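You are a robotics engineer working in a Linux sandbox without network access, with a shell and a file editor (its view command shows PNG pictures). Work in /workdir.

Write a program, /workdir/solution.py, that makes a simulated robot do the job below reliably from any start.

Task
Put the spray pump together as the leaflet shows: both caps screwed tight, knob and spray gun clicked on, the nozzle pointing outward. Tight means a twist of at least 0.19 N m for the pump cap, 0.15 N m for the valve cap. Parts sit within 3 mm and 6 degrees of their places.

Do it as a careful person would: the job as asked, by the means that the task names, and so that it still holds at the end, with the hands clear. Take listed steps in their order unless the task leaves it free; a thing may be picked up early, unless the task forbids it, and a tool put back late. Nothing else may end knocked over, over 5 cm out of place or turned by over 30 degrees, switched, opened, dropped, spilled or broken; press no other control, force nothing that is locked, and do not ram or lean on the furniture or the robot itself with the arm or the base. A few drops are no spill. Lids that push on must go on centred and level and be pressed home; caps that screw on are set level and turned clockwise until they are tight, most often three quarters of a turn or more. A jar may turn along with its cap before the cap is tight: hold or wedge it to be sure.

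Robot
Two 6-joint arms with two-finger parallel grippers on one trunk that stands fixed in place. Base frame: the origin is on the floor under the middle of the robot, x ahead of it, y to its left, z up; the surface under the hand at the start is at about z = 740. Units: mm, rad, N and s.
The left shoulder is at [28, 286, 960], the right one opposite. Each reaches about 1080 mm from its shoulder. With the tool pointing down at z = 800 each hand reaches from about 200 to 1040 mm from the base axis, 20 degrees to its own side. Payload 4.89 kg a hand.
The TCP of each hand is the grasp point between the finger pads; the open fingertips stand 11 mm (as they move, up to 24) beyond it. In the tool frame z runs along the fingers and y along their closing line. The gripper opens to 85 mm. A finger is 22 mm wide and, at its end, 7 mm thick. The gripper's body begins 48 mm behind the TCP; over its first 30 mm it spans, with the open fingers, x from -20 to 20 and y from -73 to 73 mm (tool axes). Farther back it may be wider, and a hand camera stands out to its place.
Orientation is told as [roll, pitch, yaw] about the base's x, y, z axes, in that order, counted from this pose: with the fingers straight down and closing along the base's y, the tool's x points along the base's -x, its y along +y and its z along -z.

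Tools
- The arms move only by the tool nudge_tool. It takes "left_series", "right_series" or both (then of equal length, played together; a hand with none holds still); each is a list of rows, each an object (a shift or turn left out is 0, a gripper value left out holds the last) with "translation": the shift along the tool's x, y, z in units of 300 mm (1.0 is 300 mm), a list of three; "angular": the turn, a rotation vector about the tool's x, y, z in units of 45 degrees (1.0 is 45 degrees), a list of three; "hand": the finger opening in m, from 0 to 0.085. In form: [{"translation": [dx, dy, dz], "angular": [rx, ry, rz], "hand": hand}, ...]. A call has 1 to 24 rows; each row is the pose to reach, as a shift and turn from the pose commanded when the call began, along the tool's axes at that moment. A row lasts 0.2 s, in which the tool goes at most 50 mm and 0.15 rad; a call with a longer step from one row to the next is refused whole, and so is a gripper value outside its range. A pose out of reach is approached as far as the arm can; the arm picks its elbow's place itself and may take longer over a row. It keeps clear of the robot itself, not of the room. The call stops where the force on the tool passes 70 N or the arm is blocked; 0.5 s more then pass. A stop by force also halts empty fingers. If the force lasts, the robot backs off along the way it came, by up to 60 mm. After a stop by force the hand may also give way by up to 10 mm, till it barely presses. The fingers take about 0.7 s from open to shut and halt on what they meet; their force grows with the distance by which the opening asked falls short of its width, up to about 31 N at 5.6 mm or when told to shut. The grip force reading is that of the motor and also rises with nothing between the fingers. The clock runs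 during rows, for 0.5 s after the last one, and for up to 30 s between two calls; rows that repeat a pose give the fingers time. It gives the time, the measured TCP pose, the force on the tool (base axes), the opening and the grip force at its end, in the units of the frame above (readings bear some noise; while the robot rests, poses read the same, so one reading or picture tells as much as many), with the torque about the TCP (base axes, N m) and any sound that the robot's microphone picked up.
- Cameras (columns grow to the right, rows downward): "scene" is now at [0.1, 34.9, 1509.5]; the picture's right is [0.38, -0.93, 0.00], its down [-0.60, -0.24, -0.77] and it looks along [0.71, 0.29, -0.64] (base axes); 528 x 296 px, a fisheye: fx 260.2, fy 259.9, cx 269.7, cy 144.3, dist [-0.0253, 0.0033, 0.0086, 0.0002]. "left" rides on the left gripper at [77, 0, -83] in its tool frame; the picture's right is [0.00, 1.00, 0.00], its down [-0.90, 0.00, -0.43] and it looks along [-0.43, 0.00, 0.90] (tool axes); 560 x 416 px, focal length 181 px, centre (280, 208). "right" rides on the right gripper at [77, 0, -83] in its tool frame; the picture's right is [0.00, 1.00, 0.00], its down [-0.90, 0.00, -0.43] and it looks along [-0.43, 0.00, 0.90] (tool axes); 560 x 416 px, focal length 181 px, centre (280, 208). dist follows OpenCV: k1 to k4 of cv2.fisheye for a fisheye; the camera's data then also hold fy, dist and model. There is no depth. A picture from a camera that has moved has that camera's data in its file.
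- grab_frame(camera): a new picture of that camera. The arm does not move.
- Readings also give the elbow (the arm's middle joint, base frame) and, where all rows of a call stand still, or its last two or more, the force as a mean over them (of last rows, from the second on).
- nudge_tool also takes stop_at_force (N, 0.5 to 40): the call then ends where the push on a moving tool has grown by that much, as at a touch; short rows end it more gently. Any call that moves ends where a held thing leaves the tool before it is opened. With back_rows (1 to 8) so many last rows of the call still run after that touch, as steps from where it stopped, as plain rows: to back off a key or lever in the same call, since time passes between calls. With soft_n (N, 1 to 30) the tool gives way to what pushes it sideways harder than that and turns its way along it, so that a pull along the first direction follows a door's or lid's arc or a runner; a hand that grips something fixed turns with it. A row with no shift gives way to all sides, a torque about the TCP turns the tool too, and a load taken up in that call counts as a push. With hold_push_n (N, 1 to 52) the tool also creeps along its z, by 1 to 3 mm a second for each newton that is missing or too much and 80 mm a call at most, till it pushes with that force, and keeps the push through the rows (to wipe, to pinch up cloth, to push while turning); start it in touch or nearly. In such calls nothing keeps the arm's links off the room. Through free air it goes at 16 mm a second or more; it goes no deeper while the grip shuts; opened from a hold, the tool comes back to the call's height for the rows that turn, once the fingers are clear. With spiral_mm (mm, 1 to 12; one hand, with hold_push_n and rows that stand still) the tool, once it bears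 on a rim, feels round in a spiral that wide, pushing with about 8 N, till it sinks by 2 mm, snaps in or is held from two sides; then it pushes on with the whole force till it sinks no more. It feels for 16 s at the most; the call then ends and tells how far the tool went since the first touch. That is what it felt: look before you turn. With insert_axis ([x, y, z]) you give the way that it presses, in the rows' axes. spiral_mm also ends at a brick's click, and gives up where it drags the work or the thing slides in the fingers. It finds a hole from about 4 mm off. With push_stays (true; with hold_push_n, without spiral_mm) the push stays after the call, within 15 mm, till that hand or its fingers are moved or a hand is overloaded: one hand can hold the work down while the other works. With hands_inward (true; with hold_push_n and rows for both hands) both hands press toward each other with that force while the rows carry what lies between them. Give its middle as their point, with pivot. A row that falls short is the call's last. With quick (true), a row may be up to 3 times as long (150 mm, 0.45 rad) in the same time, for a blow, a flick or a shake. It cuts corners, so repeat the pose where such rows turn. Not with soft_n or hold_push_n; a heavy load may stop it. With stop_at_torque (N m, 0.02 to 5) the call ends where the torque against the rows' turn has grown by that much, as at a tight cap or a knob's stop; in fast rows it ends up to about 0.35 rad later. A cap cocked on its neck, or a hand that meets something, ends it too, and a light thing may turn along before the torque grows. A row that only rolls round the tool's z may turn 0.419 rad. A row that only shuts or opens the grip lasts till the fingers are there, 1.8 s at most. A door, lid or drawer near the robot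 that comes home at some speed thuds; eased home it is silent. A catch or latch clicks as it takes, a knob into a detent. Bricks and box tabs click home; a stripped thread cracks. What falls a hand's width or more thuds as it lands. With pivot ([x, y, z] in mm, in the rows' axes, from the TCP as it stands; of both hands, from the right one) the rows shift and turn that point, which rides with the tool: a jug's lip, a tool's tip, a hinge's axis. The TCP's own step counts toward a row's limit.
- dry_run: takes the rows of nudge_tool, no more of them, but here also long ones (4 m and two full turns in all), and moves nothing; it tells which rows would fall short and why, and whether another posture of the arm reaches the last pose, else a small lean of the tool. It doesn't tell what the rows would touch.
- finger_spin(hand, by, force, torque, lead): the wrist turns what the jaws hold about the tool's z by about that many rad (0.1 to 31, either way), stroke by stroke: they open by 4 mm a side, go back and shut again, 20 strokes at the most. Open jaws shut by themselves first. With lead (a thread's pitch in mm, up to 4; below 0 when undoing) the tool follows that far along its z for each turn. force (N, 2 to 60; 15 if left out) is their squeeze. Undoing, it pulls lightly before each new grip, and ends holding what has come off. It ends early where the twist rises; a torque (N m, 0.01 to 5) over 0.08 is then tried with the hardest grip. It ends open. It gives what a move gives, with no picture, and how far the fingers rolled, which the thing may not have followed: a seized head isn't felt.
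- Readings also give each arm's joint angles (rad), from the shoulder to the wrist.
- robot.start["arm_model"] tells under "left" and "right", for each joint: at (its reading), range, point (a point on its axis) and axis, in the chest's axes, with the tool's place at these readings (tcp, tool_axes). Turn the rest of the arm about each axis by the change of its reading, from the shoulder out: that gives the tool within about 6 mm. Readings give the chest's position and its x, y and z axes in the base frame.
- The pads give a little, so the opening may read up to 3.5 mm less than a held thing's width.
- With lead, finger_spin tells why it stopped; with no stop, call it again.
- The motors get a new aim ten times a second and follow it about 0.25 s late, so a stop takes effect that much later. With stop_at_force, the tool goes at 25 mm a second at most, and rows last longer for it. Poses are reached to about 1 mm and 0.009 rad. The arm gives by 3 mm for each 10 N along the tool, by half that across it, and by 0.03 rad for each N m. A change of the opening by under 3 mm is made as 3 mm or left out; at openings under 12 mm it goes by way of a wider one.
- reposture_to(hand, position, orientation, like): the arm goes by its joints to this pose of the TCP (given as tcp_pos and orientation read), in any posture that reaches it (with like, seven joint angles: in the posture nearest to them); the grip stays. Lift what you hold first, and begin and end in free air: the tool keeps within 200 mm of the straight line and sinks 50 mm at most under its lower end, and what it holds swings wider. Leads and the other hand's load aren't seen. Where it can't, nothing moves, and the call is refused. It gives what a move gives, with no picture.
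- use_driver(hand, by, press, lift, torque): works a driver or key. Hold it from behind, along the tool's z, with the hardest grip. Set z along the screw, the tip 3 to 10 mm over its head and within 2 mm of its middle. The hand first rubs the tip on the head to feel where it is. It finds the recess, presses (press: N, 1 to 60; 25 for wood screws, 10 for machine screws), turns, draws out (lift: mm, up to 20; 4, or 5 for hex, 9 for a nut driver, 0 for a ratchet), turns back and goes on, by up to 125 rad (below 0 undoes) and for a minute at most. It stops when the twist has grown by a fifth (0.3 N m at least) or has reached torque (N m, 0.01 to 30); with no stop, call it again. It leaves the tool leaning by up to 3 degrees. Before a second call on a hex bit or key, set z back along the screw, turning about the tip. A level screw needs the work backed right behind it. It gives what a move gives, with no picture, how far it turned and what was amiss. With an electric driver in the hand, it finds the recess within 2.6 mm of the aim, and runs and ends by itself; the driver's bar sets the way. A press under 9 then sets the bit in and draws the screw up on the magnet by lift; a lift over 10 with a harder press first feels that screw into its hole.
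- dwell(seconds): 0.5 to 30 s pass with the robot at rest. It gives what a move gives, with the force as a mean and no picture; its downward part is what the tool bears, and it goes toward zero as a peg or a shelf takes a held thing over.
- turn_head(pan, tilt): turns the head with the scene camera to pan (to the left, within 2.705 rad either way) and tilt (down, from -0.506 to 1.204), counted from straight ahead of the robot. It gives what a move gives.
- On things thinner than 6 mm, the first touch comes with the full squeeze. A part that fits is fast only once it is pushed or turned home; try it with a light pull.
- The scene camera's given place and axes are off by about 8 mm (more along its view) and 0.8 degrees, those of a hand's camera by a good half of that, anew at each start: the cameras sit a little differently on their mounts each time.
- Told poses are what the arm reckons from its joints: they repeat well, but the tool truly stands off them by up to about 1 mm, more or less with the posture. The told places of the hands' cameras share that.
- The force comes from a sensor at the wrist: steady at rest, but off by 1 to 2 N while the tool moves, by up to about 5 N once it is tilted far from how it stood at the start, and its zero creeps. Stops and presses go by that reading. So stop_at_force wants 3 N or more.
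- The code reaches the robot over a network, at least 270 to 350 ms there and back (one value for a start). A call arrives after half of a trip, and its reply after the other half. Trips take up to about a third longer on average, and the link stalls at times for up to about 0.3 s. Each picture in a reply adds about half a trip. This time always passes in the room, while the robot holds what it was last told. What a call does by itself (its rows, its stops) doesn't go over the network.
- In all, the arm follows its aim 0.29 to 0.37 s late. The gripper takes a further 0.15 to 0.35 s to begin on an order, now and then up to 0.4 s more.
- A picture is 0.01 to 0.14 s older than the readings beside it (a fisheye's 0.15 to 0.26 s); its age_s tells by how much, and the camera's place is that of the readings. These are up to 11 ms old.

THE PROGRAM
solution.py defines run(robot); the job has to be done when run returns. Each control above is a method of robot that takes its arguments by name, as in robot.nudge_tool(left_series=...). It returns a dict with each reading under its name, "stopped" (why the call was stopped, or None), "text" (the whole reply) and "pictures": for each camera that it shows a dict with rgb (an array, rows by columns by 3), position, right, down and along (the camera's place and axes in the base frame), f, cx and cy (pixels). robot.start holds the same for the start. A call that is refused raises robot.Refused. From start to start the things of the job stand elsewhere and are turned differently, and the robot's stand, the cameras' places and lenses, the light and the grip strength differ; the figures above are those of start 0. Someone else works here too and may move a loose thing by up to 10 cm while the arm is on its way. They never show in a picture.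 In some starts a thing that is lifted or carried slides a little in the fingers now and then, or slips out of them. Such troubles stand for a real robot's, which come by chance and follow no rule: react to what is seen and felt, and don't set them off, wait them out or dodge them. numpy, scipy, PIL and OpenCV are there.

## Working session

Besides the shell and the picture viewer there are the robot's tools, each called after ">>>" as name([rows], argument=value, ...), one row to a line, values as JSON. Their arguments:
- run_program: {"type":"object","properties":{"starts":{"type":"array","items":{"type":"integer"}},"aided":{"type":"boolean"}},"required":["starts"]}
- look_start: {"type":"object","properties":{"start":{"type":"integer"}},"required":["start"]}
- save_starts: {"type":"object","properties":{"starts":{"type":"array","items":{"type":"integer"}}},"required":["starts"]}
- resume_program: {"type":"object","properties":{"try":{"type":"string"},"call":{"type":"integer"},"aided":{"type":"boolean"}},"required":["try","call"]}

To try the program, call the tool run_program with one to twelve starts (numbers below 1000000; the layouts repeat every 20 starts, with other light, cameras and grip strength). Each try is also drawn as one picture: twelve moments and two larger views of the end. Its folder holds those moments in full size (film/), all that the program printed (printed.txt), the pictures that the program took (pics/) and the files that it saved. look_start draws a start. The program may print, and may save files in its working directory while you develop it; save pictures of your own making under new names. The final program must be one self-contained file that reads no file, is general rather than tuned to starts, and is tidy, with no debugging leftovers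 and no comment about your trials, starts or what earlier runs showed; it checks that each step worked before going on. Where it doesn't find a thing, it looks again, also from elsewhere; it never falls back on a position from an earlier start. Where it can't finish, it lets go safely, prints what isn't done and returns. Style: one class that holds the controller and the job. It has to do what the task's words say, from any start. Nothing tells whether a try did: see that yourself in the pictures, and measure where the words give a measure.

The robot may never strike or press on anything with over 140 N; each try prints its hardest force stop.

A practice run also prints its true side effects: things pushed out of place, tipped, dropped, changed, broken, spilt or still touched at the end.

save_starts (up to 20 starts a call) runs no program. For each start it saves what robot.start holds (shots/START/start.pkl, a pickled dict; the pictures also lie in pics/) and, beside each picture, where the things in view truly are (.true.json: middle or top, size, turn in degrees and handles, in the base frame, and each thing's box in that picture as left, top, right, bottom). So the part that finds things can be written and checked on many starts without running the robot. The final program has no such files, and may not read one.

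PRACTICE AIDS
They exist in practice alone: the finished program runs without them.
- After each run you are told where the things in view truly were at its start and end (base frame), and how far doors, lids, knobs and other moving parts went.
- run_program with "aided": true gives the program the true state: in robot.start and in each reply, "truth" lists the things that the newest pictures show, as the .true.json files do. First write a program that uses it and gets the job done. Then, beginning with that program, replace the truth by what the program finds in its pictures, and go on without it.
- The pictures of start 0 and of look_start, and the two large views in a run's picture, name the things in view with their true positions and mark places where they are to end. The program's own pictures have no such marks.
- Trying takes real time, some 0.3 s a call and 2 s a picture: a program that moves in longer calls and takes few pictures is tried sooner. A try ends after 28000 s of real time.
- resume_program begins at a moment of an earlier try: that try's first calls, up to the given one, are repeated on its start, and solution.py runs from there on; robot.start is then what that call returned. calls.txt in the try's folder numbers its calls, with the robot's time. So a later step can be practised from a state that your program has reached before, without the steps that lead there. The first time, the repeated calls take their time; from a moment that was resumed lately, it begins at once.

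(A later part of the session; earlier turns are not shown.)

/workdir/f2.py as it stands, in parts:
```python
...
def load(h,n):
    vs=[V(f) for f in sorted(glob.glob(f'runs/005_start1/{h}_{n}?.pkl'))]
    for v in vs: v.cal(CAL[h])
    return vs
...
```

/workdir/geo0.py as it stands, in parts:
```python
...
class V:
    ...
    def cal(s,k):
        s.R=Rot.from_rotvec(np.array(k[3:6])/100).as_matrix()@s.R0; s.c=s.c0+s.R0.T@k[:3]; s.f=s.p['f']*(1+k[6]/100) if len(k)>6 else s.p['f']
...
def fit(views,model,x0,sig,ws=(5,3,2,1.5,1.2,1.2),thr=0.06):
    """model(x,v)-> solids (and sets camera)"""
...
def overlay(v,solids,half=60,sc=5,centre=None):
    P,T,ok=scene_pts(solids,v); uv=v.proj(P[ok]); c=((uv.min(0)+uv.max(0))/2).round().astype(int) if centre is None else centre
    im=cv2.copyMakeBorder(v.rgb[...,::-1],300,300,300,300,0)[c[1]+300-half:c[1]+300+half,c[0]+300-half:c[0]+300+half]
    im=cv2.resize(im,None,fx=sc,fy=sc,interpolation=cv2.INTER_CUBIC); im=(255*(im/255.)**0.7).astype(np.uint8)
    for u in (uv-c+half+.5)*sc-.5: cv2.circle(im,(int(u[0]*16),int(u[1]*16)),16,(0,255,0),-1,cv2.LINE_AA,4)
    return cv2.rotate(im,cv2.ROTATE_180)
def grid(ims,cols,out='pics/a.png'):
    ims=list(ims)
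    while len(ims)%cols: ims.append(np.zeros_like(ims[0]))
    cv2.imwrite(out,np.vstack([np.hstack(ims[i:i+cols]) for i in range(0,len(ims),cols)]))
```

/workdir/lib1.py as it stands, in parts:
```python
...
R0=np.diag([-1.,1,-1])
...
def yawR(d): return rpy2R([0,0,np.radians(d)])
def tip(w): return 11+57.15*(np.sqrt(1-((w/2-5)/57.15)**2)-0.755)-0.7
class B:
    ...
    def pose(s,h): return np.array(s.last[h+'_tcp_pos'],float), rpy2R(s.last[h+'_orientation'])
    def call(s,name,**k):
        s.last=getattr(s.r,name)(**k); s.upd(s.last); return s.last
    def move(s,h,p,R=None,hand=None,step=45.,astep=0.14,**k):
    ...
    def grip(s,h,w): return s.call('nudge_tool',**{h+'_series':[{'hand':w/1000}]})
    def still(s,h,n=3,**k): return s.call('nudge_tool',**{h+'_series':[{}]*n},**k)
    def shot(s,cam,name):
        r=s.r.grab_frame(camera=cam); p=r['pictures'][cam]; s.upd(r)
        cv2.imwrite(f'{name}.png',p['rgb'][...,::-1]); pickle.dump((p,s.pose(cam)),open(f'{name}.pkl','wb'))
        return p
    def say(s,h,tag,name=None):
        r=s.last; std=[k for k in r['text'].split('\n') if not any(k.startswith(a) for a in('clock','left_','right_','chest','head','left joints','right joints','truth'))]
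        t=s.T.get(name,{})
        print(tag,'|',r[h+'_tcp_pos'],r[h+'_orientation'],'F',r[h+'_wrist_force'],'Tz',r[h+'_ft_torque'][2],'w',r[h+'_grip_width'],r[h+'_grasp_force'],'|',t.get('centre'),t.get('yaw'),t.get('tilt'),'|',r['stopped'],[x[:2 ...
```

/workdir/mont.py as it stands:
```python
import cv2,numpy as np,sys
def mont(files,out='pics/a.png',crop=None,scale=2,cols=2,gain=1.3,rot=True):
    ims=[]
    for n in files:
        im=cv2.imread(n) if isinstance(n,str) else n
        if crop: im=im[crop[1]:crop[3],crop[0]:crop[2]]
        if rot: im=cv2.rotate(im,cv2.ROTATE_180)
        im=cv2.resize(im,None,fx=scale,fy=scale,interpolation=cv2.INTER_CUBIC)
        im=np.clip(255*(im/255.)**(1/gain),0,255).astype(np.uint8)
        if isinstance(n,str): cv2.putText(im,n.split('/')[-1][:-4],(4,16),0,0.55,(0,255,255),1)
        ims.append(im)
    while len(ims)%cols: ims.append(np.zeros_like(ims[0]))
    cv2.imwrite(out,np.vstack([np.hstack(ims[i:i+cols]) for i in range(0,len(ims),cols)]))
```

```bash
cd /workdir; head -42 runs/006_start1/printed.txt | sed 's/stopped in row \([0-9]*\) ([a-z]* hand): the force on the tool changed[^["]*/STOP/g' | cut -c1-420
```

```text
touch 0 | [475.0, -299.2, 763.7] [-0.002, -0.004, 0.0] F [-0.2, -0.3, 0.2] Tz -0.01 w 0.0 33.5 | None None None | None []
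touch 13 | [475.0, -300.3, 764.0] [0.0, 0.005, 0.0] F [-0.4, -0.1, 0.4] Tz 0.01 w 12.8 0.0 | None None None | None []
touch 28 | [475.1, -300.3, 763.4] [0.0, 0.0, 0.0] F [-0.2, -0.1, 0.5] Tz 0.0 w 28.1 0.1 | None None None | None []
touch 48 | [474.9, -299.7, 772.6] [0.0, 0.0, 0.0] F [0.0, -0.2, 0.6] Tz -0.01 w 48.0 0.1 | None None None | None []
touch 57 | [475.4, -300.0, 771.4] [0.0, 0.0, 0.0] F [0.0, -0.5, 0.7] Tz -0.02 w 56.9 0.0 | None None None | None []
touch 85 | [474.8, -300.0, 762.7] [0.002, 0.0, 0.0] F [-0.6, -0.6, 1.0] Tz 0.01 w 84.8 0.2 | None None None | None []
at relief valve | [529.8, -114.9, 794.0] [-0.004, 0.0, 0.0] F [-0.2, 0.2, 0.5] Tz -0.01 w 33.6 0.1 | [530.0, -115.0, 767.0] 102.0 0 | None []
gripped | [529.8, -114.9, 794.2] [-0.004, 0.0, 0.0] F [0.0, 0.1, 0.8] Tz 0.0 w 12.0 41.2 | [530.0, -115.0, 767.0] 102.0 0 | None []
lifted | [529.4, -115.1, 957.7] [-0.005, 0.0, 0.0] F [0.1, -0.2, -0.7] Tz -0.02 w 12.0 40.6 | [530.0, -115.0, 931.0] 102.0 0 | None []
hover | [535.8, 185.5, 930.0] [-0.002, 0.0, -0.002] F [0.2, 0.0, -0.3] Tz 0.01 w 12.0 41.4 | [536.0, 186.0, 903.0] 102.0 0 | None []
down bottom=863.8 | [535.0, 186.4, 906.1] [-0.002, 0.0, -0.002] F [0.1, 0.1, 0.7] Tz 0.02 w 12.0 40.8 | [535.0, 186.0, 879.0] 102.0 0 | STOP["STOP"]
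open | [535.0, 186.3, 906.0] [-0.002, 0.0, 0.0] F [-0.1, -0.2, 0.1] Tz 0.01 w 26.8 0.1 | [535.0, 186.0, 879.0] 102.0 0 | None []
left | [534.8, 186.5, 999.9] [-0.002, 0.0, -0.002] F [0.0, -0.4, -0.6] Tz -0.01 w 26.8 0.0 | [535.0, 186.0, 879.0] 102.0 0 | None []
at valve cap | [428.9, -48.6, 784.8] [0.002, -0.002, 0.009] F [-0.4, -0.3, 0.2] Tz 0.0 w 47.5 0.0 | [429.0, -49.0, 766.0] -179.0 0 | None []
gripped | [428.9, -48.6, 784.8] [0.002, -0.002, 0.007] F [-0.3, -0.4, 0.6] Tz 0.0 w 28.1 41.0 | [429.0, -48.0, 767.0] -179.0 1 | None []
lifted | [429.1, -48.6, 957.0] [0.002, -0.002, 0.007] F [-0.3, -0.2, -0.5] Tz -0.02 w 28.1 40.4 | [429.0, -48.0, 939.0] -179.0 1 | None []
hover | [535.3, 186.2, 936.7] [0.005, 0.002, -0.002] F [-0.3, 0.1, 0.3] Tz 0.0 w 27.6 41.1 | [535.0, 186.0, 919.0] -171.0 1 | None []
down bottom=873.1 | [535.1, 185.7, 905.7] [0.007, 0.0, -0.002] F [-0.8, -0.9, 1.1] Tz -0.01 w 27.6 40.3 | [535.0, 186.0, 888.0] -171.0 0 | STOP["STOP"]
pushed | [535.0, 185.7, 905.7] [0.007, 0.0, -0.002] F [-1.4, -1.7, 6.4] Tz -0.01 w 27.6 40.6 | [535.0, 186.0, 888.0] -171.0 0 | None []
spin | [535.5, 186.3, 903.9] [0.012, 0.003, 0.279] F [-0.2, 0.0, 0.2] Tz 0.01 w 41.5 0.0 | [535.0, 186.0, 886.0] -154.0 0 | None ['fingers rolled: 6.004', 'strokes: 4']
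spin | [534.5, 186.5, 903.6] [0.017, -0.007, 0.566] F [-0.3, 0.1, 0.1] Tz 0.0 w 41.5 0.1 | [535.0, 187.0, 884.0] -137.0 0 | None ['fingers rolled: 6.004', 'strokes: 4']
spin | [535.3, 186.3, 903.7] [0.012, -0.005, 0.63] F [-0.5, 0.0, 0.0] Tz -0.02 w 42.0 0.1 | [535.0, 187.0, 884.0] 171.0 0 | the twist at the wrist rose to the torque asked for ['fingers rolled: 0.681', 'strokes: 2', 'stopped: the twist at the wrist rose to the torque asked for']
open | [535.3, 186.3, 903.7] [0.012, -0.005, 0.63] F [-0.6, 0.1, 0.1] Tz -0.01 w 42.0 0.1 | [535.0, 187.0, 884.0] 171.0 0 | None []
left | [535.2, 186.3, 999.8] [0.012, -0.005, 0.63] F [-0.4, -0.3, -0.5] Tz -0.01 w 42.0 0.1 | [535.0, 187.0, 884.0] 171.0 0 | None []
at neck gasket | [396.7, 12.0, 781.1] [0.002, -0.003, -0.003] F [-0.7, 0.0, 0.3] Tz 0.0 w 68.0 0.1 | [397.0, 12.0, 758.0] -149.0 0 | None []
gripped | [396.8, 11.7, 782.3] [-0.003, 0.0, -0.005] F [-0.7, -0.5, 2.1] Tz -0.02 w 22.1 41.3 | [397.0, 12.0, 758.0] -148.0 0 | None []
lifted | [397.1, 11.7, 943.7] [-0.003, -0.002, -0.005] F [-0.9, -0.1, -0.5] Tz -0.03 w 22.1 41.2 | [397.0, 12.0, 920.0] -148.0 0 | None []
hover | [535.3, 120.0, 922.5] [-0.002, -0.005, -0.006] F [-0.6, -0.1, 0.0] Tz 0.01 w 22.1 41.4 | [535.0, 120.0, 898.0] -148.0 0 | None []
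down bottom=881.0 | [535.2, 120.7, 910.1] [-0.004, -0.004, -0.006] F [-0.3, 0.4, 0.7] Tz 0.01 w 21.6 40.6 | [536.0, 121.0, 886.0] -148.0 1 | STOP["STOP"]
open | [534.1, 119.7, 910.1] [0.0, -0.005, -0.006] F [-0.6, -0.1, 0.2] Tz -0.01 w 61.6 0.1 | [536.0, 122.0, 886.0] -147.0 0 | None []
left | [535.2, 119.9, 1000.4] [0.0, -0.005, -0.006] F [-0.5, -0.2, -0.6] Tz -0.03 w 61.6 0.1 | [536.0, 121.0, 886.0] -148.0 0 | None []
at pump barrel | [367.0, 433.7, 876.0] [0.0, 0.002, 0.0] F [-0.1, -0.4, -0.1] Tz 0.03 w 56.4 0.0 | [367.0, 434.0, 806.0] 5.0 0 | None []
gripped | [367.0, 433.7, 876.2] [0.0, 0.002, 0.0] F [0.1, 0.1, 0.0] Tz 0.02 w 36.8 41.1 | [367.0, 434.0, 806.0] 5.0 0 | None []
lifted | [366.6, 434.0, 1041.3] [0.0, 0.002, 0.0] F [-0.2, -0.6, -1.5] Tz 0.0 w 36.8 40.4 | [367.0, 434.0, 971.0] 5.0 0 | None []
hover | [535.3, 119.8, 1020.5] [0.002, 0.0, 0.0] F [-0.8, -0.4, -1.3] Tz 0.02 w 36.8 41.0 | [535.0, 120.0, 951.0] 5.0 0 | None []
down bottom=796.1 | [535.7, 119.7, 919.9] [0.002, 0.0, 0.0] F [0.1, -1.4, -0.6] Tz 0.02 w 36.8 40.7 | [536.0, 120.0, 850.0] 5.0 0 | STOP["STOP"]
open | [535.6, 119.7, 920.0] [0.002, 0.0, 0.0] F [-0.1, -1.1, -0.8] Tz 0.02 w 50.4 0.1 | [536.0, 120.0, 850.0] 5.0 0 | None []
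left | [534.7, 120.7, 1000.1] [0.002, 0.0, 0.0] F [0.2, -0.8, -1.0] Tz 0.0 w 50.4 0.1 | [536.0, 120.0, 850.0] 5.0 0 | None []
at pump piston | [595.0, 409.8, 888.0] [-0.003, 0.0, -0.002] F [0.2, -1.0, -0.8] Tz 0.02 w 31.6 0.0 | [595.0, 410.0, 819.0] -90.0 0 | None []
gripped | [595.0, 409.7, 888.1] [0.005, 0.0, -0.002] F [0.3, -0.2, -0.4] Tz 0.01 w 12.0 40.3 | [595.0, 410.0, 820.0] -90.0 0 | None []
lifted | [594.6, 410.0, 1065.2] [0.005, 0.0, -0.002] F [-0.1, -0.6, -1.5] Tz 0.0 w 12.0 41.0 | [594.0, 410.0, 997.0] -90.0 0 | None []
hover | [535.4, 120.3, 1045.1] [0.003, -0.001, 0.0] F [1.0, -0.1, -0.9] Tz 0.01 w 12.0 40.5 | [535.0, 120.0, 977.0] -90.0 0 | None []
```

```bash
cd /workdir; python3 -c "
from mont import *
d='runs/006_start1/'
mont([d+n+'.png' for n in ['relief valve_hover','valve cap_hover','neck gasket_pre','neck gasket_hover','pump barrel_hover','pump piston_hover']],crop=(170,100,390,340),scale=2.3,cols=3)
"; tail -3 runs/006_start1/calls.txt
```

```text
108 277.5 s nudge_tool
109 279.3 s nudge_tool
110 279.7 s grab_frame
```

View /workdir/pics/a.png

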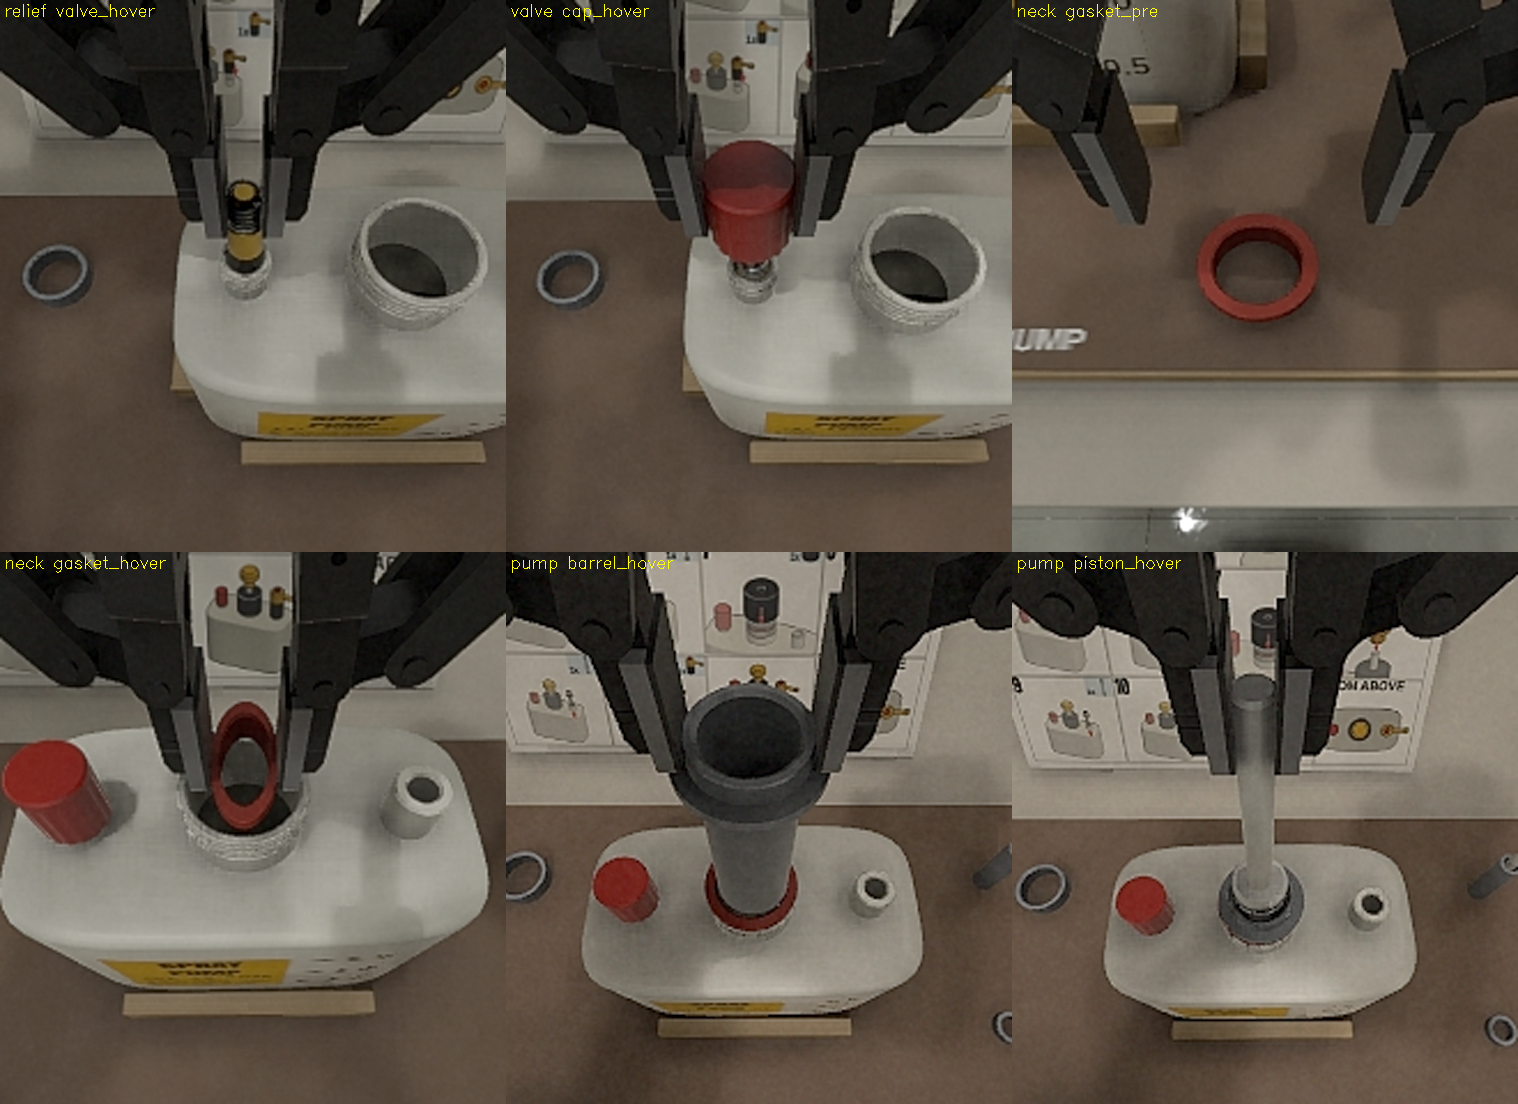

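```bash
cd /workdir; cat > f3.py <<'E'
from geo0 import *
import glob
np.set_printoptions(precision=2,suppress=True,linewidth=150)
CAL={h:np.load(f'cal_{h}.npy')[:7] for h in('left','right')}
vs=[V(f) for f in sorted(glob.glob('runs/005_start1/right_spray_gun?.pkl'))]
for v in vs: v.cal(CAL['right'])
def model(x,v):
    R=Rot.from_euler('z',x[3],degrees=True).as_matrix()@Rot.from_euler('x',90,degrees=True).as_matrix()@Rot.from_euler('z',x[4],degrees=True).as_matrix()
    a=x[5:]
    o=x[:3]-R@[18.5,0,30.5]
    body=[(0,0),(a[0],0),(a[0],a[1]),(a[2],a[1]),(a[2],a[3]),(a[4],a[5]),(a[6],a[5]),(a[6],61),(0,61)]
    noz=[(a[7],15),(a[7],a[8]),(a[9],a[8]),(a[9],a[10]),(0,a[10])]
    return [(body,o,R,()),(noz,o+R@[0,0,a[11]],R@Rot.from_euler('y',90,degrees=True).as_matrix(),())]
x0=[509,-243.4,763,-66,-12, 15,32,15,52,11,56,5.5, 5.5,44,6.5,52.5,44]
x,q=fit(vs,model,x0,[3,3,2,5,5]+[.01]*12,ws=(5,4,3,2))
x,q=fit(vs,model,x,[3,3,2,5,5]+[2]*12,ws=(4,3,2,1.5,1.2,1))
print(q,x, model(x,0)[0][1])
grid([overlay(v,model(x,v),65,4) for v in vs],3)
E
python3 f3.py
cat > body.py <<'E'
def run(robot):
    b=B(robot)
    b.shot('right','o_r'); b.move('left',[450,350,1050]); b.shot('left','o_l')
    tk=np.array([535.7,120.2])
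    def pick(h,n,w,ztip,yaw=0,sq=0,c=None):
        c=b.T[n]['centre'] if c is None else c; p,R=b.pose(h)
        b.move(h,[p[0],p[1],max(p[2],1000)])
        b.move(h,[c[0],c[1],1000],yawR(yaw),hand=min(85,w+20))
        z=752+ztip+tip(w)
        b.move(h,[c[0],c[1],z+35],yawR(yaw)); b.shot(h,n+'_pre')
        b.move(h,[c[0],c[1],z],yawR(yaw),step=15); b.say(h,'at '+n,n)
        b.grip(h,sq); b.say(h,'gripped',n)
        return z-752
    def carry(h,n,off,xy,zentry,yaw=0):
        p,R=b.pose(h); zt=max(zentry+25,960)+off
        b.move(h,[p[0],p[1],p[2]+30],step=10); b.move(h,[p[0],p[1],zt]); b.say(h,'lifted',n)
        b.move(h,[*xy,zt],yawR(yaw)); b.move(h,[*xy,zentry+5+off],yawR(yaw)); b.shot(h,n+'_hover'); b.say(h,'hover',n)
    def down(h,n,off,xy,zend,f=5):
        b.move(h,[*xy,zend+off],step=4,stop_at_force=f); b.say(h,'down bottom=%.1f'%(b.pose(h)[0][2]-off),n)
    def leave(h,n,w):
        b.grip(h,w+14); b.say(h,'open',n); p,R=b.pose(h); b.move(h,[p[0],p[1],1040]); b.shot(h,n+'_done'); b.say(h,'left',n)
    h='left'
    n='pump cap'; off=pick(h,n,57,18); carry(h,n,off,tk,935); down(h,n,off,tk,862)
    b.still(h,hold_push_n=6); b.say(h,'pushed',n)
    for i in range(4):
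        r=b.call('finger_spin',hand=h,by=6.0,force=20,torque=0.35,lead=2.5); b.say(h,'spin',n)
        if r['stopped']: break
    leave(h,n,57)
    b.move(h,[500,450,1050],R0)
    h='right'
    n='pump knob'; off=pick(h,n,41,16); carry(h,n,off,tk,935); down(h,n,off,tk,905)
    for f in (10,15,20,25,30): b.still(h,hold_push_n=f); b.say(h,'pushed %d'%f,n)
    p,R=b.pose(h); b.move(h,p+[0,0,20],step=4,stop_at_force=5); b.say(h,'pull',n); b.say(h,'pull','pump piston')
    down(h,n,off,tk,905)
    leave(h,n,41)
    xy=tk+[0.5,-66]
    n='suction tube'; off=pick(h,n,13,124,yaw=0); carry(h,n,off,xy,884,yaw=90); down(h,n,off,xy,755)
    for f in (10,20): b.still(h,hold_push_n=f); b.say(h,'pushed %d'%f,n)
    leave(h,n,13)
E
sed -i "s/r\['stopped'\],\[x\[:260\] for x in std\]/[x[:60] if 'stopped in row' in x else x[:260] for x in std]/" lib1.py
cat lib1.py body.py > solution.py
```

```text
[0.23179032539507405, 1006] [ 508.67 -243.37  762.58  -66.03  -11.91   14.67   34.03   15.52   52.89   12.34   55.9     6.36    4.9    39.93    6.23   49.19   44.93] [ 529.19 -214.44  766.4 ]
```

View /workdir/pics/a.png

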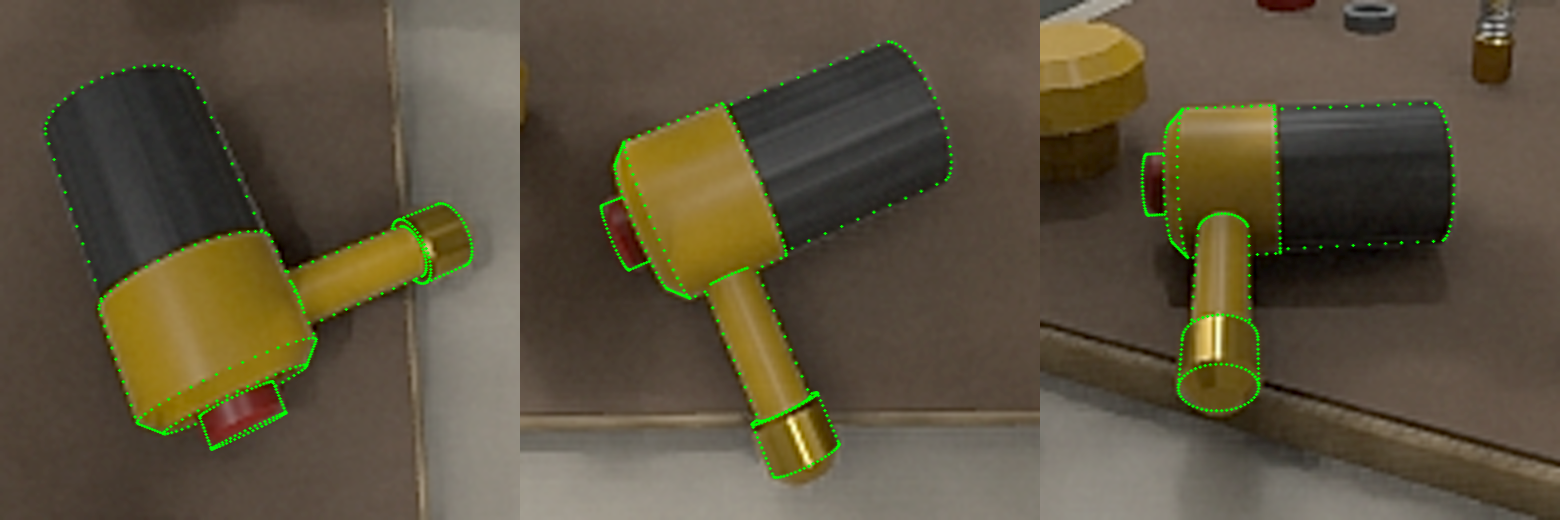

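>>> resume_program(try="006_start1", call=110, aided=true)

```text
start 1: the program ran to its end; ended at 467 s after 63 calls; force stops 0; side effects: none; picture: runs/007_start1/film.png
truly, at the start (base frame, mm): neck gasket middle [397.0, 12.0, 758.0], turned -149.0 degrees; pump barrel middle [367.0, 434.0, 806.0], turned 5.0 degrees; pump piston middle [595.0, 410.0, 819.0], turned -90.0 degrees; suction tube middle [595.0, -80.0, 820.0], turned -90.0 degrees; relief valve middle [530.0, -115.0, 767.0], turned 102.0 degrees; pump cap middle [379.0, 289.0, 772.0], turned 69.0 degrees; pump knob middle [434.0, -212.0, 769.0], turned -145.0 degrees; spray gun middle [509.0, -243.0, 764.0], turned -66.0 degrees; valve cap middle [429.0, -49.0, 766.0], turned -179.0 degrees; pump tank middle [535.0, 120.0, 820.0], turned -90.0 degrees; spray pump leaflet middle [836.0, 165.0, 873.0], turned -91.0 degrees; spray pump board middle [515.0, 120.0, 776.0], turned -90.0 degrees
truly, at the end (base frame, mm): pump piston middle [534.0, 119.0, 867.0], turned -91.0 degrees; suction tube middle [595.0, -80.0, 820.0], turned -101.0 degrees; pump cap middle [535.0, 120.0, 888.0], turned 67.0 degrees; pump knob middle [534.0, 119.0, 938.0], turned -145.0 degrees; spray gun middle [510.0, -242.0, 764.0], turned -67.0 degrees; valve cap middle [536.0, 186.0, 884.0], turned 170.0 degrees; pump tank middle [535.0, 120.0, 820.0], turned -91.0 degrees; spray pump board middle [515.0, 120.0, 776.0], turned -90.0 degrees; spray pump leaflet middle [836.0, 165.0, 873.0], turned -91.0 degrees
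-0.002, -0.007, 0.004] F [-1.2, -1.1, 13.9] Tz 0.01 w 41.2 40.2 | [535.0, 121.0, 939.0] -145.0 0 | []
pushed 20 | [535.7, 120.5, 958.3] [-0.004, -0.007, 0.004] F [-2.3, -1.4, 18.4] Tz 0.01 w 41.2 40.8 | [535.0, 120.0, 938.0] -145.0 0 | ['heard: snap']
pushed 25 | [535.7, 120.7, 958.2] [-0.004, -0.007, 0.004] F [-3.1, -2.8, 24.3] Tz -0.01 w 41.2 41.2 | [535.0, 121.0, 938.0] -145.0 0 | []
pushed 30 | [536.1, 120.6, 958.0] [-0.002, -0.011, 0.004] F [-3.4, -2.8, 29.6] Tz 0.01 w 41.2 41.1 | [536.0, 121.0, 938.0] -145.0 1 | []
pull | [536.0, 120.5, 962.9] [-0.004, -0.005, 0.003] F [-0.9, -0.1, -0.3] Tz -0.03 w 41.2 41.2 | [536.0, 120.0, 942.0] -145.0 1 | []
pull | [536.0, 120.5, 962.9] [-0.004, -0.005, 0.003] F [-0.9, -0.1, -0.3] Tz -0.03 w 41.2 41.2 | [535.0, 120.0, 872.0] -91.0 1 | []
down bottom=920.4 | [536.1, 120.6, 958.6] [-0.003, -0.007, 0.003] F [-0.9, -0.4, 2.0] Tz 0.01 w 41.2 41.0 | [536.0, 120.0, 938.0] -145.0 1 | ['stopped in row 4 (right hand): the force on the tool changed']
open | [536.1, 120.5, 958.6] [-0.003, -0.007, 0.003] F [-0.7, -0.4, 0.5] Tz 0.0 w 54.8 0.0 | [534.0, 119.0, 938.0] -145.0 0 | []
left | [535.9, 120.6, 1040.0] [-0.003, -0.007, 0.003] F [-0.6, -0.2, 0.3] Tz -0.01 w 54.8 0.1 | [534.0, 119.0, 938.0] -145.0 0 | []
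at suction tube | [595.5, -80.0, 900.8] [-0.005, -0.002, -0.004] F [-0.9, 0.0, 0.8] Tz 0.02 w 32.9 0.1 | [595.0, -80.0, 820.0] -90.0 0 | []
gripped | [595.5, -80.0, 900.9] [-0.005, -0.002, 0.003] F [-0.5, 0.2, 0.9] Tz 0.03 w 12.8 41.3 | [595.0, -80.0, 820.0] -90.0 0 | []
lifted | [595.6, -80.0, 1107.9] [-0.005, -0.002, 0.003] F [-0.2, -0.3, 0.0] Tz -0.01 w 0.0 33.0 | [595.0, -80.0, 820.0] -101.0 0 | []
hover | [535.6, 53.7, 1037.2] [0.0, 0.0, 1.571] F [-0.4, -0.2, 0.3] Tz -0.01 w 0.0 32.3 | [595.0, -80.0, 820.0] -101.0 0 | []
down bottom=759.1 | [536.1, 54.3, 907.4] [0.0, 0.0, 1.571] F [-0.4, 0.2, 1.4] Tz 0.01 w 0.0 31.0 | [595.0, -80.0, 820.0] -101.0 0 | ['stopped in row 12 (right hand): the force on the tool change']
pushed 10 | [536.1, 54.3, 907.4] [-0.002, 0.0, 1.571] F [-2.6, -2.0, 11.1] Tz 0.0 w 0.0 31.0 | [595.0, -80.0, 820.0] -101.0 0 | []
pushed 20 | [536.1, 54.3, 907.3] [-0.002, 0.0, 1.571] F [-4.1, -3.5, 19.7] Tz -0.01 w 0.0 30.7 | [595.0, -80.0, 820.0] -101.0 0 | []
open | [536.1, 54.2, 907.3] [0.0, 0.0, 1.571] F [-0.6, -0.2, 0.4] Tz 0.0 w 26.8 0.1 | [595.0, -80.0, 820.0] -101.0 0 | []
left | [536.0, 54.0, 1030.8] [0.0, 0.0, 1.571] F [-0.7, -0.2, -0.4] Tz -0.01 w 26.8 0.1 | [595.0, -80.0, 820.0] -101.0 0 | []
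```

```bash
cd /workdir; head -19 runs/007_start1/printed.txt | cut -c1-300;  python3 -c "
from mont import *
d='runs/007_start1/'
mont([d+n+'.png' for n in ['pump cap_hover','pump knob_hover','suction tube_pre']],crop=(170,100,390,340),scale=2.3,cols=3)
"
```

```text
at pump cap | [379.3, 288.7, 789.2] [-0.002, 0.0, 0.0] F [-0.2, -0.3, -0.8] Tz 0.01 w 77.5 0.0 | [379.0, 289.0, 772.0] 69.0 0 | []
gripped | [379.3, 288.7, 789.3] [-0.002, 0.0, 0.0] F [-0.8, -0.8, 1.0] Tz 0.0 w 56.9 40.0 | [379.0, 289.0, 772.0] 69.0 0 | []
lifted | [378.4, 288.2, 997.6] [-0.002, 0.0, 0.0] F [-0.4, 0.1, -1.1] Tz 0.01 w 56.9 40.2 | [378.0, 288.0, 980.0] 69.0 0 | []
hover | [536.1, 120.6, 977.7] [-0.004, 0.003, 0.002] F [0.0, -0.2, -0.6] Tz 0.02 w 56.9 40.7 | [536.0, 121.0, 960.0] 69.0 0 | []
down bottom=874.6 | [535.9, 120.4, 911.8] [-0.002, 0.002, 0.002] F [-0.4, 0.1, 0.1] Tz 0.01 w 56.9 40.1 | [535.0, 121.0, 894.0] 69.0 0 | ['stopped in row 19 (left hand): the force on the tool changed']
pushed | [535.9, 120.3, 911.8] [-0.002, 0.002, 0.002] F [-1.7, 1.0, 6.6] Tz 0.02 w 56.9 41.0 | [535.0, 121.0, 894.0] 69.0 0 | []
spin | [535.9, 120.4, 910.3] [-0.005, 0.002, -2.854] F [-0.2, 0.6, -0.5] Tz 0.01 w 70.8 0.1 | [535.0, 120.0, 892.0] 85.0 0 | ['fingers rolled: 6.004', 'strokes: 3']
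spin | [534.4, 120.3, 908.3] [-0.005, 0.002, -2.566] F [0.5, 0.0, -1.1] Tz 0.01 w 70.8 0.1 | [535.0, 121.0, 889.0] 102.0 0 | ['fingers rolled: 6.004', 'strokes: 3']
spin | [534.5, 120.4, 908.5] [0.003, -0.011, 0.958] F [-0.3, -0.1, -1.2] Tz 0.01 w 71.2 0.0 | [534.0, 120.0, 888.0] 67.0 0 | ['fingers rolled: 0.628', 'strokes: 2', 'stopped: the twist at the wrist rose to the torque asked for']
open | [534.5, 120.4, 908.5] [0.003, -0.011, 0.958] F [-0.4, -0.1, -0.9] Tz 0.0 w 71.2 0.1 | [534.0, 120.0, 888.0] 67.0 0 | []
left | [534.5, 120.5, 1040.2] [0.003, -0.011, 0.958] F [0.8, -1.0, -1.5] Tz 0.01 w 71.2 0.1 | [534.0, 120.0, 888.0] 67.0 0 | []
at pump knob | [434.5, -211.5, 789.8] [-0.004, 0.0, 0.006] F [-0.9, 0.1, 0.5] Tz 0.01 w 61.6 0.1 | [434.0, -212.0, 769.0] -145.0 0 | []
gripped | [434.5, -211.7, 789.8] [-0.004, 0.0, 0.006] F [-0.6, 0.1, 0.4] Tz 0.01 w 41.2 40.6 | [434.0, -212.0, 769.0] -145.0 0 | []
lifted | [433.9, -212.0, 997.7] [-0.004, 0.0, 0.006] F [-0.5, -0.3, -0.4] Tz -0.01 w 41.2 40.8 | [433.0, -212.0, 977.0] -145.0 0 | []
hover | [535.7, 120.0, 977.6] [-0.004, -0.007, 0.003] F [-0.2, -0.5, 0.1] Tz 0.01 w 41.2 40.6 | [535.0, 120.0, 957.0] -145.0 0 | []
down bottom=921.9 | [535.6, 120.6, 960.1] [-0.003, -0.005, 0.003] F [-0.8, -0.4, 1.9] Tz 0.0 w 41.2 40.5 | [535.0, 120.0, 939.0] -145.0 0 | ['stopped in row 7 (right hand): the force on the tool changed']
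pushed 10 | [535.3, 120.7, 959.3] [-0.002, -0.007, 0.004] F [-1.1, -0.6, 9.9] Tz 0.0 w 41.2 41.1 | [535.0, 121.0, 939.0] -145.0 0 | []
pushed 15 | [535.6, 120.6, 959.1] [-0.002, -0.007, 0.004] F [-1.2, -1.1, 13.9] Tz 0.01 w 41.2 40.2 | [535.0, 121.0, 939.0] -145.0 0 | []
pushed 20 | [535.7, 120.5, 958.3] [-0.004, -0.007, 0.004] F [-2.3, -1.4, 18.4] Tz 0.01 w 41.2 40.8 | [535.0, 120.0, 938.0] -145.0 0 | ['heard: snap']
```

View /workdir/pics/a.png

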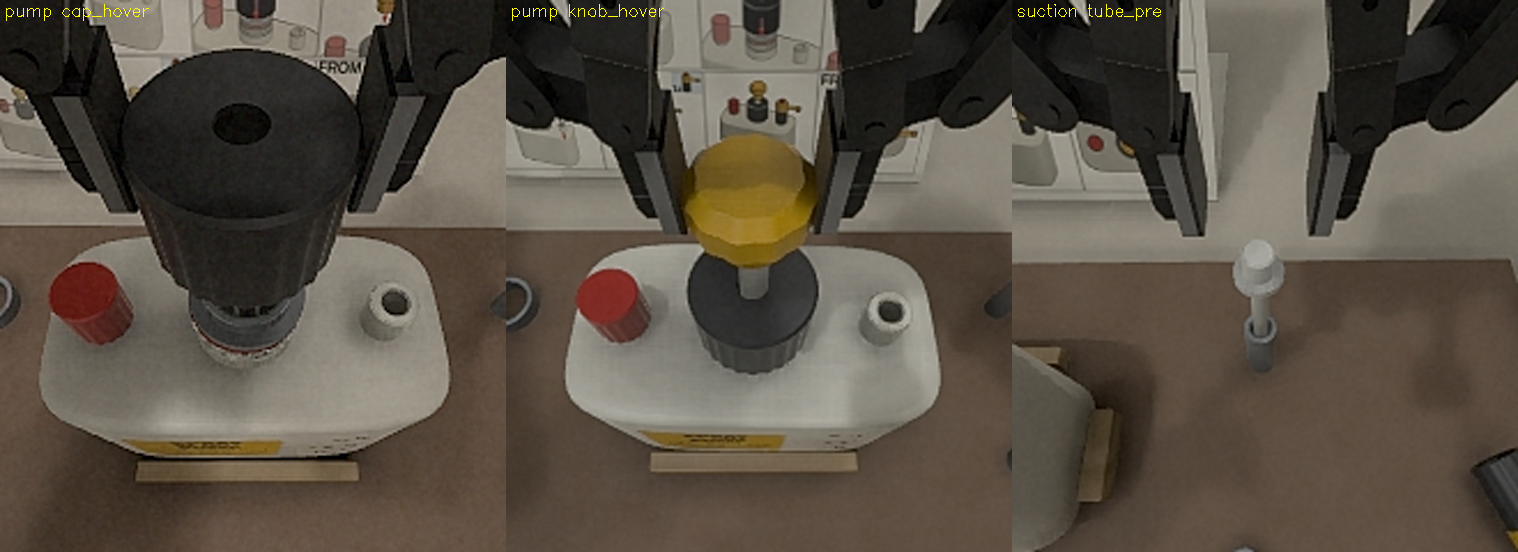

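```bash
cd /workdir; awk '{d=$2-p; p=$2; if(NR>1 && d>3.5) printf "%s:%s:%.1f ", $1,substr($4,1,6),d}' runs/007_start1/calls.txt; echo; tail -20 runs/007_start1/calls.txt | tr '\n' ';'; ls -l --time-style=full-iso runs/007_start1/*.png | awk '{print $7,$9,$10}' | sort | cut -c1-8,19- ; ls -l --time-style=full-iso runs/006_start1/*.png | awk '{print $7,$9,$10}' | sort | cut -c1-8,19-
```

```text
6:nudge_:3.9 10:nudge_:3.8 14:nudge_:3.8 26:nudge_:3.8 57:finger:29.5 58:finger:30.6 59:finger:14.8 78:nudge_:4.0 90:nudge_:5.6 106:nudge_:5.6 125:nudge_:4.8 127:finger:20.1 128:finger:29.2 129:finger:24.0 164:nudge_:3.8 167:nudge_:5.6 168:nudge_:3.6 
154 428.9 s nudge_tool;155 429.3 s grab_frame;156 431.2 s nudge_tool;157 433.6 s nudge_tool;158 435.5 s nudge_tool;159 435.9 s grab_frame;160 438.1 s nudge_tool;161 439.7 s nudge_tool;162 441.3 s nudge_tool;163 443.6 s nudge_tool;164 447.4 s nudge_tool;165 449.2 s nudge_tool;166 449.7 s grab_frame;167 455.3 s nudge_tool;168 458.9 s nudge_tool;169 460.6 s nudge_tool;170 462.2 s nudge_tool;171 464.5 s nudge_tool;172 466.5 s nudge_tool;173 466.9 s grab_frame;00:00:00 runs/007_start1/film.png 
18:45:19 runs/007_start1/o_r.png 
18:45:23 runs/007_start1/o_l.png 
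18:45:29 runs/007_start1/pump cap_pre.png
18:45:51 runs/007_start1/pump cap_hover.png
18:48:29 runs/007_start1/pump cap_done.png
18:48:39 runs/007_start1/pump knob_pre.png
18:48:59 runs/007_start1/pump knob_hover.png
18:49:40 runs/007_start1/pump knob_done.png
18:49:45 runs/007_start1/suction tube_pre.png
18:50:02 runs/007_start1/suction tube_hover.png
18:50:33 runs/007_start1/suction tube_done.png
00:00:00 runs/006_start1/film.png 
18:28:42 runs/006_start1/o_r.png 
18:28:43 runs/006_start1/o_l.png 
18:29:45 runs/006_start1/relief valve_pre.png
18:30:00 runs/006_start1/relief valve_hover.png
18:30:09 runs/006_start1/relief valve_done.png
18:30:15 runs/006_start1/valve cap_pre.png
18:30:31 runs/006_start1/valve cap_hover.png
18:32:59 runs/006_start1/valve cap_done.png
18:33:06 runs/006_start1/neck gasket_pre.png
18:33:27 runs/006_start1/neck gasket_hover.png
18:33:38 runs/006_start1/neck gasket_done.png
18:33:50 runs/006_start1/pump barrel_pre.png
18:34:09 runs/006_start1/pump barrel_hover.png
18:34:27 runs/006_start1/pump barrel_done.png
18:34:34 runs/006_start1/pump piston_pre.png
18:34:53 runs/006_start1/pump piston_hover.png
18:35:12 runs/006_start1/pump piston_done.png
```

```bash
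cd /workdir; cat > lib2.py <<'E'
import numpy as np, cv2, pickle, os
from scipy.spatial.transform import Rotation as Rot
np.set_printoptions(precision=1,suppress=True,linewidth=160)
R0=np.diag([-1.,1,-1])
def rpy2R(o): return Rot.from_euler('xyz',o).as_matrix()@R0
def yawR(d): return rpy2R([0,0,np.radians(d)])
def tip(w): return float(np.interp(w,[0,13,28,48,57,70,85],[23.8,24.1,23.5,20.9,19.5,16.2,11]))
class B:
    def __init__(s,robot):
        s.r=robot; s.last=robot.start; s.T={}; s.upd(robot.start); s.k=0
    def upd(s,r):
        for t in r.get('truth') or []: s.T[t['name']]=t
    def pose(s,h): return np.array(s.last[h+'_tcp_pos'],float), rpy2R(s.last[h+'_orientation'])
    def call(s,name,**k):
        s.last=getattr(s.r,name)(**k); s.upd(s.last)
        if s.last['stopped'] and 'changed by as much' not in s.last['stopped']: print('  !!',s.last['clock'],s.last['stopped'][:200])
        for l in s.last['text'].split('\n'):
            if l.startswith('heard'): print('  !!',s.last['clock'],l)
        return s.last
    def move(s,h,*way,hand=None,step=45.,astep=0.14,**k):
        p0,Ra=s.pose(h); P=[]; p,R=p0,Ra
        for q,S in way:
            q=np.array(q,float); S=R if S is None else S; rv=Rot.from_matrix(R.T@S).as_rotvec()
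            roll=np.linalg.norm(rv[:2])<0.02 and np.linalg.norm(q-p)<3
            n=max(1,int(np.ceil(max(np.linalg.norm(q-p)/step,np.linalg.norm(rv)/astep))))
            us=[i/n for i in range(1,n+1)]
            if 'stop_at_force' not in k: us=us[:-1]+[1-0.3/n,1]
            P+=[(p+(q-p)*u,R@Rot.from_rotvec(rv*u).as_matrix()) for u in us]; p,R=q,S
        while P:
            m=24
            for i,(q,S) in enumerate(P[:24]):
                if Rot.from_matrix(Ra.T@S).magnitude()>3.0: m=i; break
            rows=[{'translation':(Ra.T@(q-p0)/300).tolist(),'angular':(Rot.from_matrix(Ra.T@S).as_rotvec()/(np.pi/4)).tolist()} for q,S in P[:m]]
            if hand is not None: rows[0]['hand']=hand/1000
            r=s.call('nudge_tool',**{h+'_series':rows},**k); p0,Ra=P[:m][-1]; P=P[m:]
            if r['stopped']: break
        return r
    def grip(s,h,w): return s.call('nudge_tool',**{h+'_series':[{'hand':w/1000}]})
    def still(s,h,n=3,**k): return s.call('nudge_tool',**{h+'_series':[{}]*n},**k)
    def shot(s,cam,name):
        r=s.call('grab_frame',camera=cam); p=r['pictures'][cam]; s.k+=1
        pickle.dump((p,s.pose(cam) if cam!='scene' else None,{k:v for k,v in r.items() if k not in('pictures','text')},dict(s.T)),open(f'{s.k:03d}_{cam}_{name}.pkl','wb'))
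        return p
    def say(s,h,tag,name=None):
        r=s.last; t=s.T.get(name,{}); p,R=s.pose(h)
        print(r['clock'],tag,p,'Fz',r[h+'_wrist_force'][2],'w',r[h+'_grip_width'],r[h+'_grasp_force'],'| in hand',R.T@(np.array(t['centre'])-p) if t else None,t.get('tilt'),t.get('yaw'))
E
cat > body.py <<'E'
def run(robot):
    b=B(robot)
    b.call('turn_head',pan=0,tilt=0.8); b.shot('scene','scene')
    tk=np.array(b.T['pump tank']['centre'][:2]); side={'left':1,'right':-1}
    park=lambda h: ([tk[0],tk[1]+side[h]*380,1050],R0)
    b.move('right',park('right'))
    for h in ('left','right'):
        s=side[h]
        b.move(h,([550,s*60,1120],R0)); b.shot(h,'high')
        c=[tk[0]+5,tk[1],945]
        b.move(h,([c[0],c[1],1010],R0)); b.shot(h,'cal')
        b.move(h,([c[0]+40,c[1]+s*50,945],R0)); b.shot(h,'cal')
        for a in (0,90,-90):
            if a==-90: b.move(h,(c,R0),(c,yawR(a)))
            else: b.move(h,(c,yawR(a)))
            b.shot(h,'cal')
        b.move(h,([tk[0],tk[1],920],R0),hand=38); b.move(h,([tk[0],tk[1],903],R0),step=3,stop_at_force=4); b.say(h,'touch')
        b.move(h,([tk[0],tk[1],990],R0),([tk[0]-30,tk[1]+s*120,990],R0),hand=85); b.shot(h,'over')
        b.move(h,([tk[0]+70,tk[1]+s*300,990],R0)); b.shot(h,'over')
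        b.move(h,park(h))
    G={'relief valve':(12,17,0),'valve cap':(28,8,0),'neck gasket':(48,6,44),'pump barrel':(48,90,0),'pump piston':(12,110,0),'pump cap':(57,14,0),'pump knob':(41,14,0),'suction tube':(13,123.5,0),'spray gun':(31,4,0)}
    prev=None
    for n,(w,zt,sq) in G.items():
        c=np.array(b.T[n]['centre']); h='left' if c[1]>tk[1] else 'right'
        if prev and prev!=h: b.move(prev,park(prev))
        prev=h; R=R0; top=b.T[n]['foot_top_z'][1]
        if abs(c[0]-tk[0])>60 and abs(c[1]-tk[1])<170 and c[0]>tk[0]: R=yawR(90*side[h]*-1) if False else R0
        if n=='spray gun':
            y=b.T[n]['yaw']; R=yawR(y%180-90)
        if c[0]>tk[0]+40 and abs(c[1]-tk[1])<150 and n!='pump barrel': print('skip',n); continue
        b.move(h,([c[0]+25,c[1],max(top+90,960)],R),hand=min(85,w+24)); b.shot(h,n+'_look')
        def where():
            c=np.array(b.T[n]['centre'])
            if n=='spray gun':
                y=np.radians(b.T[n]['yaw']); c=c-18*np.array([np.cos(y),np.sin(y),0])-17*np.array([np.sin(y),-np.cos(y),0])
            return c
        c1=np.array(b.T[n]['centre'])
        if np.linalg.norm(c1-c)>2: print('MOVED',n,c,c1)
        c=where(); z=752+zt+tip(w)
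        b.move(h,([c[0],c[1],top+40],R)); b.shot(h,n+'_pre')
        if np.linalg.norm(where()-c)>2: print('MOVED2',n,c,where())
        c=where()
        b.move(h,([c[0],c[1],top+40],R),([c[0],c[1],z],R),step=20); 
        if np.linalg.norm(where()-c)>2: print('MOVED3',n,c,where()); b.move(h,([c[0],c[1],1000],R)); continue
        b.grip(h,sq); b.say(h,'gripped '+n,n); b.shot(h,n+'_grip')
        for dz in (15,100): b.move(h,([c[0],c[1],z+dz],R),step=20); b.say(h,' lift',n)
        hi=z+165
        b.move(h,([c[0],c[1],hi],R),([c[0],tk[1]+side[h]*130,hi],R)); b.shot(h,n+'_held'); b.say(h,' carried',n)
        b.move(h,([c[0],c[1],hi],R)); b.say(h,' back',n)
        if b.last[h+'_grip_width']>5:
            b.move(h,([c[0],c[1],z+(70 if n=='suction tube' else 25)],R)); b.move(h,([c[0],c[1],z-1],R),step=5,stop_at_force=4); b.say(h,' down',n)
        b.grip(h,min(85,w+20)); b.move(h,([c[0],c[1],1000],R))
E
cat lib2.py body.py > solution.py
```

```text
(no output)
```

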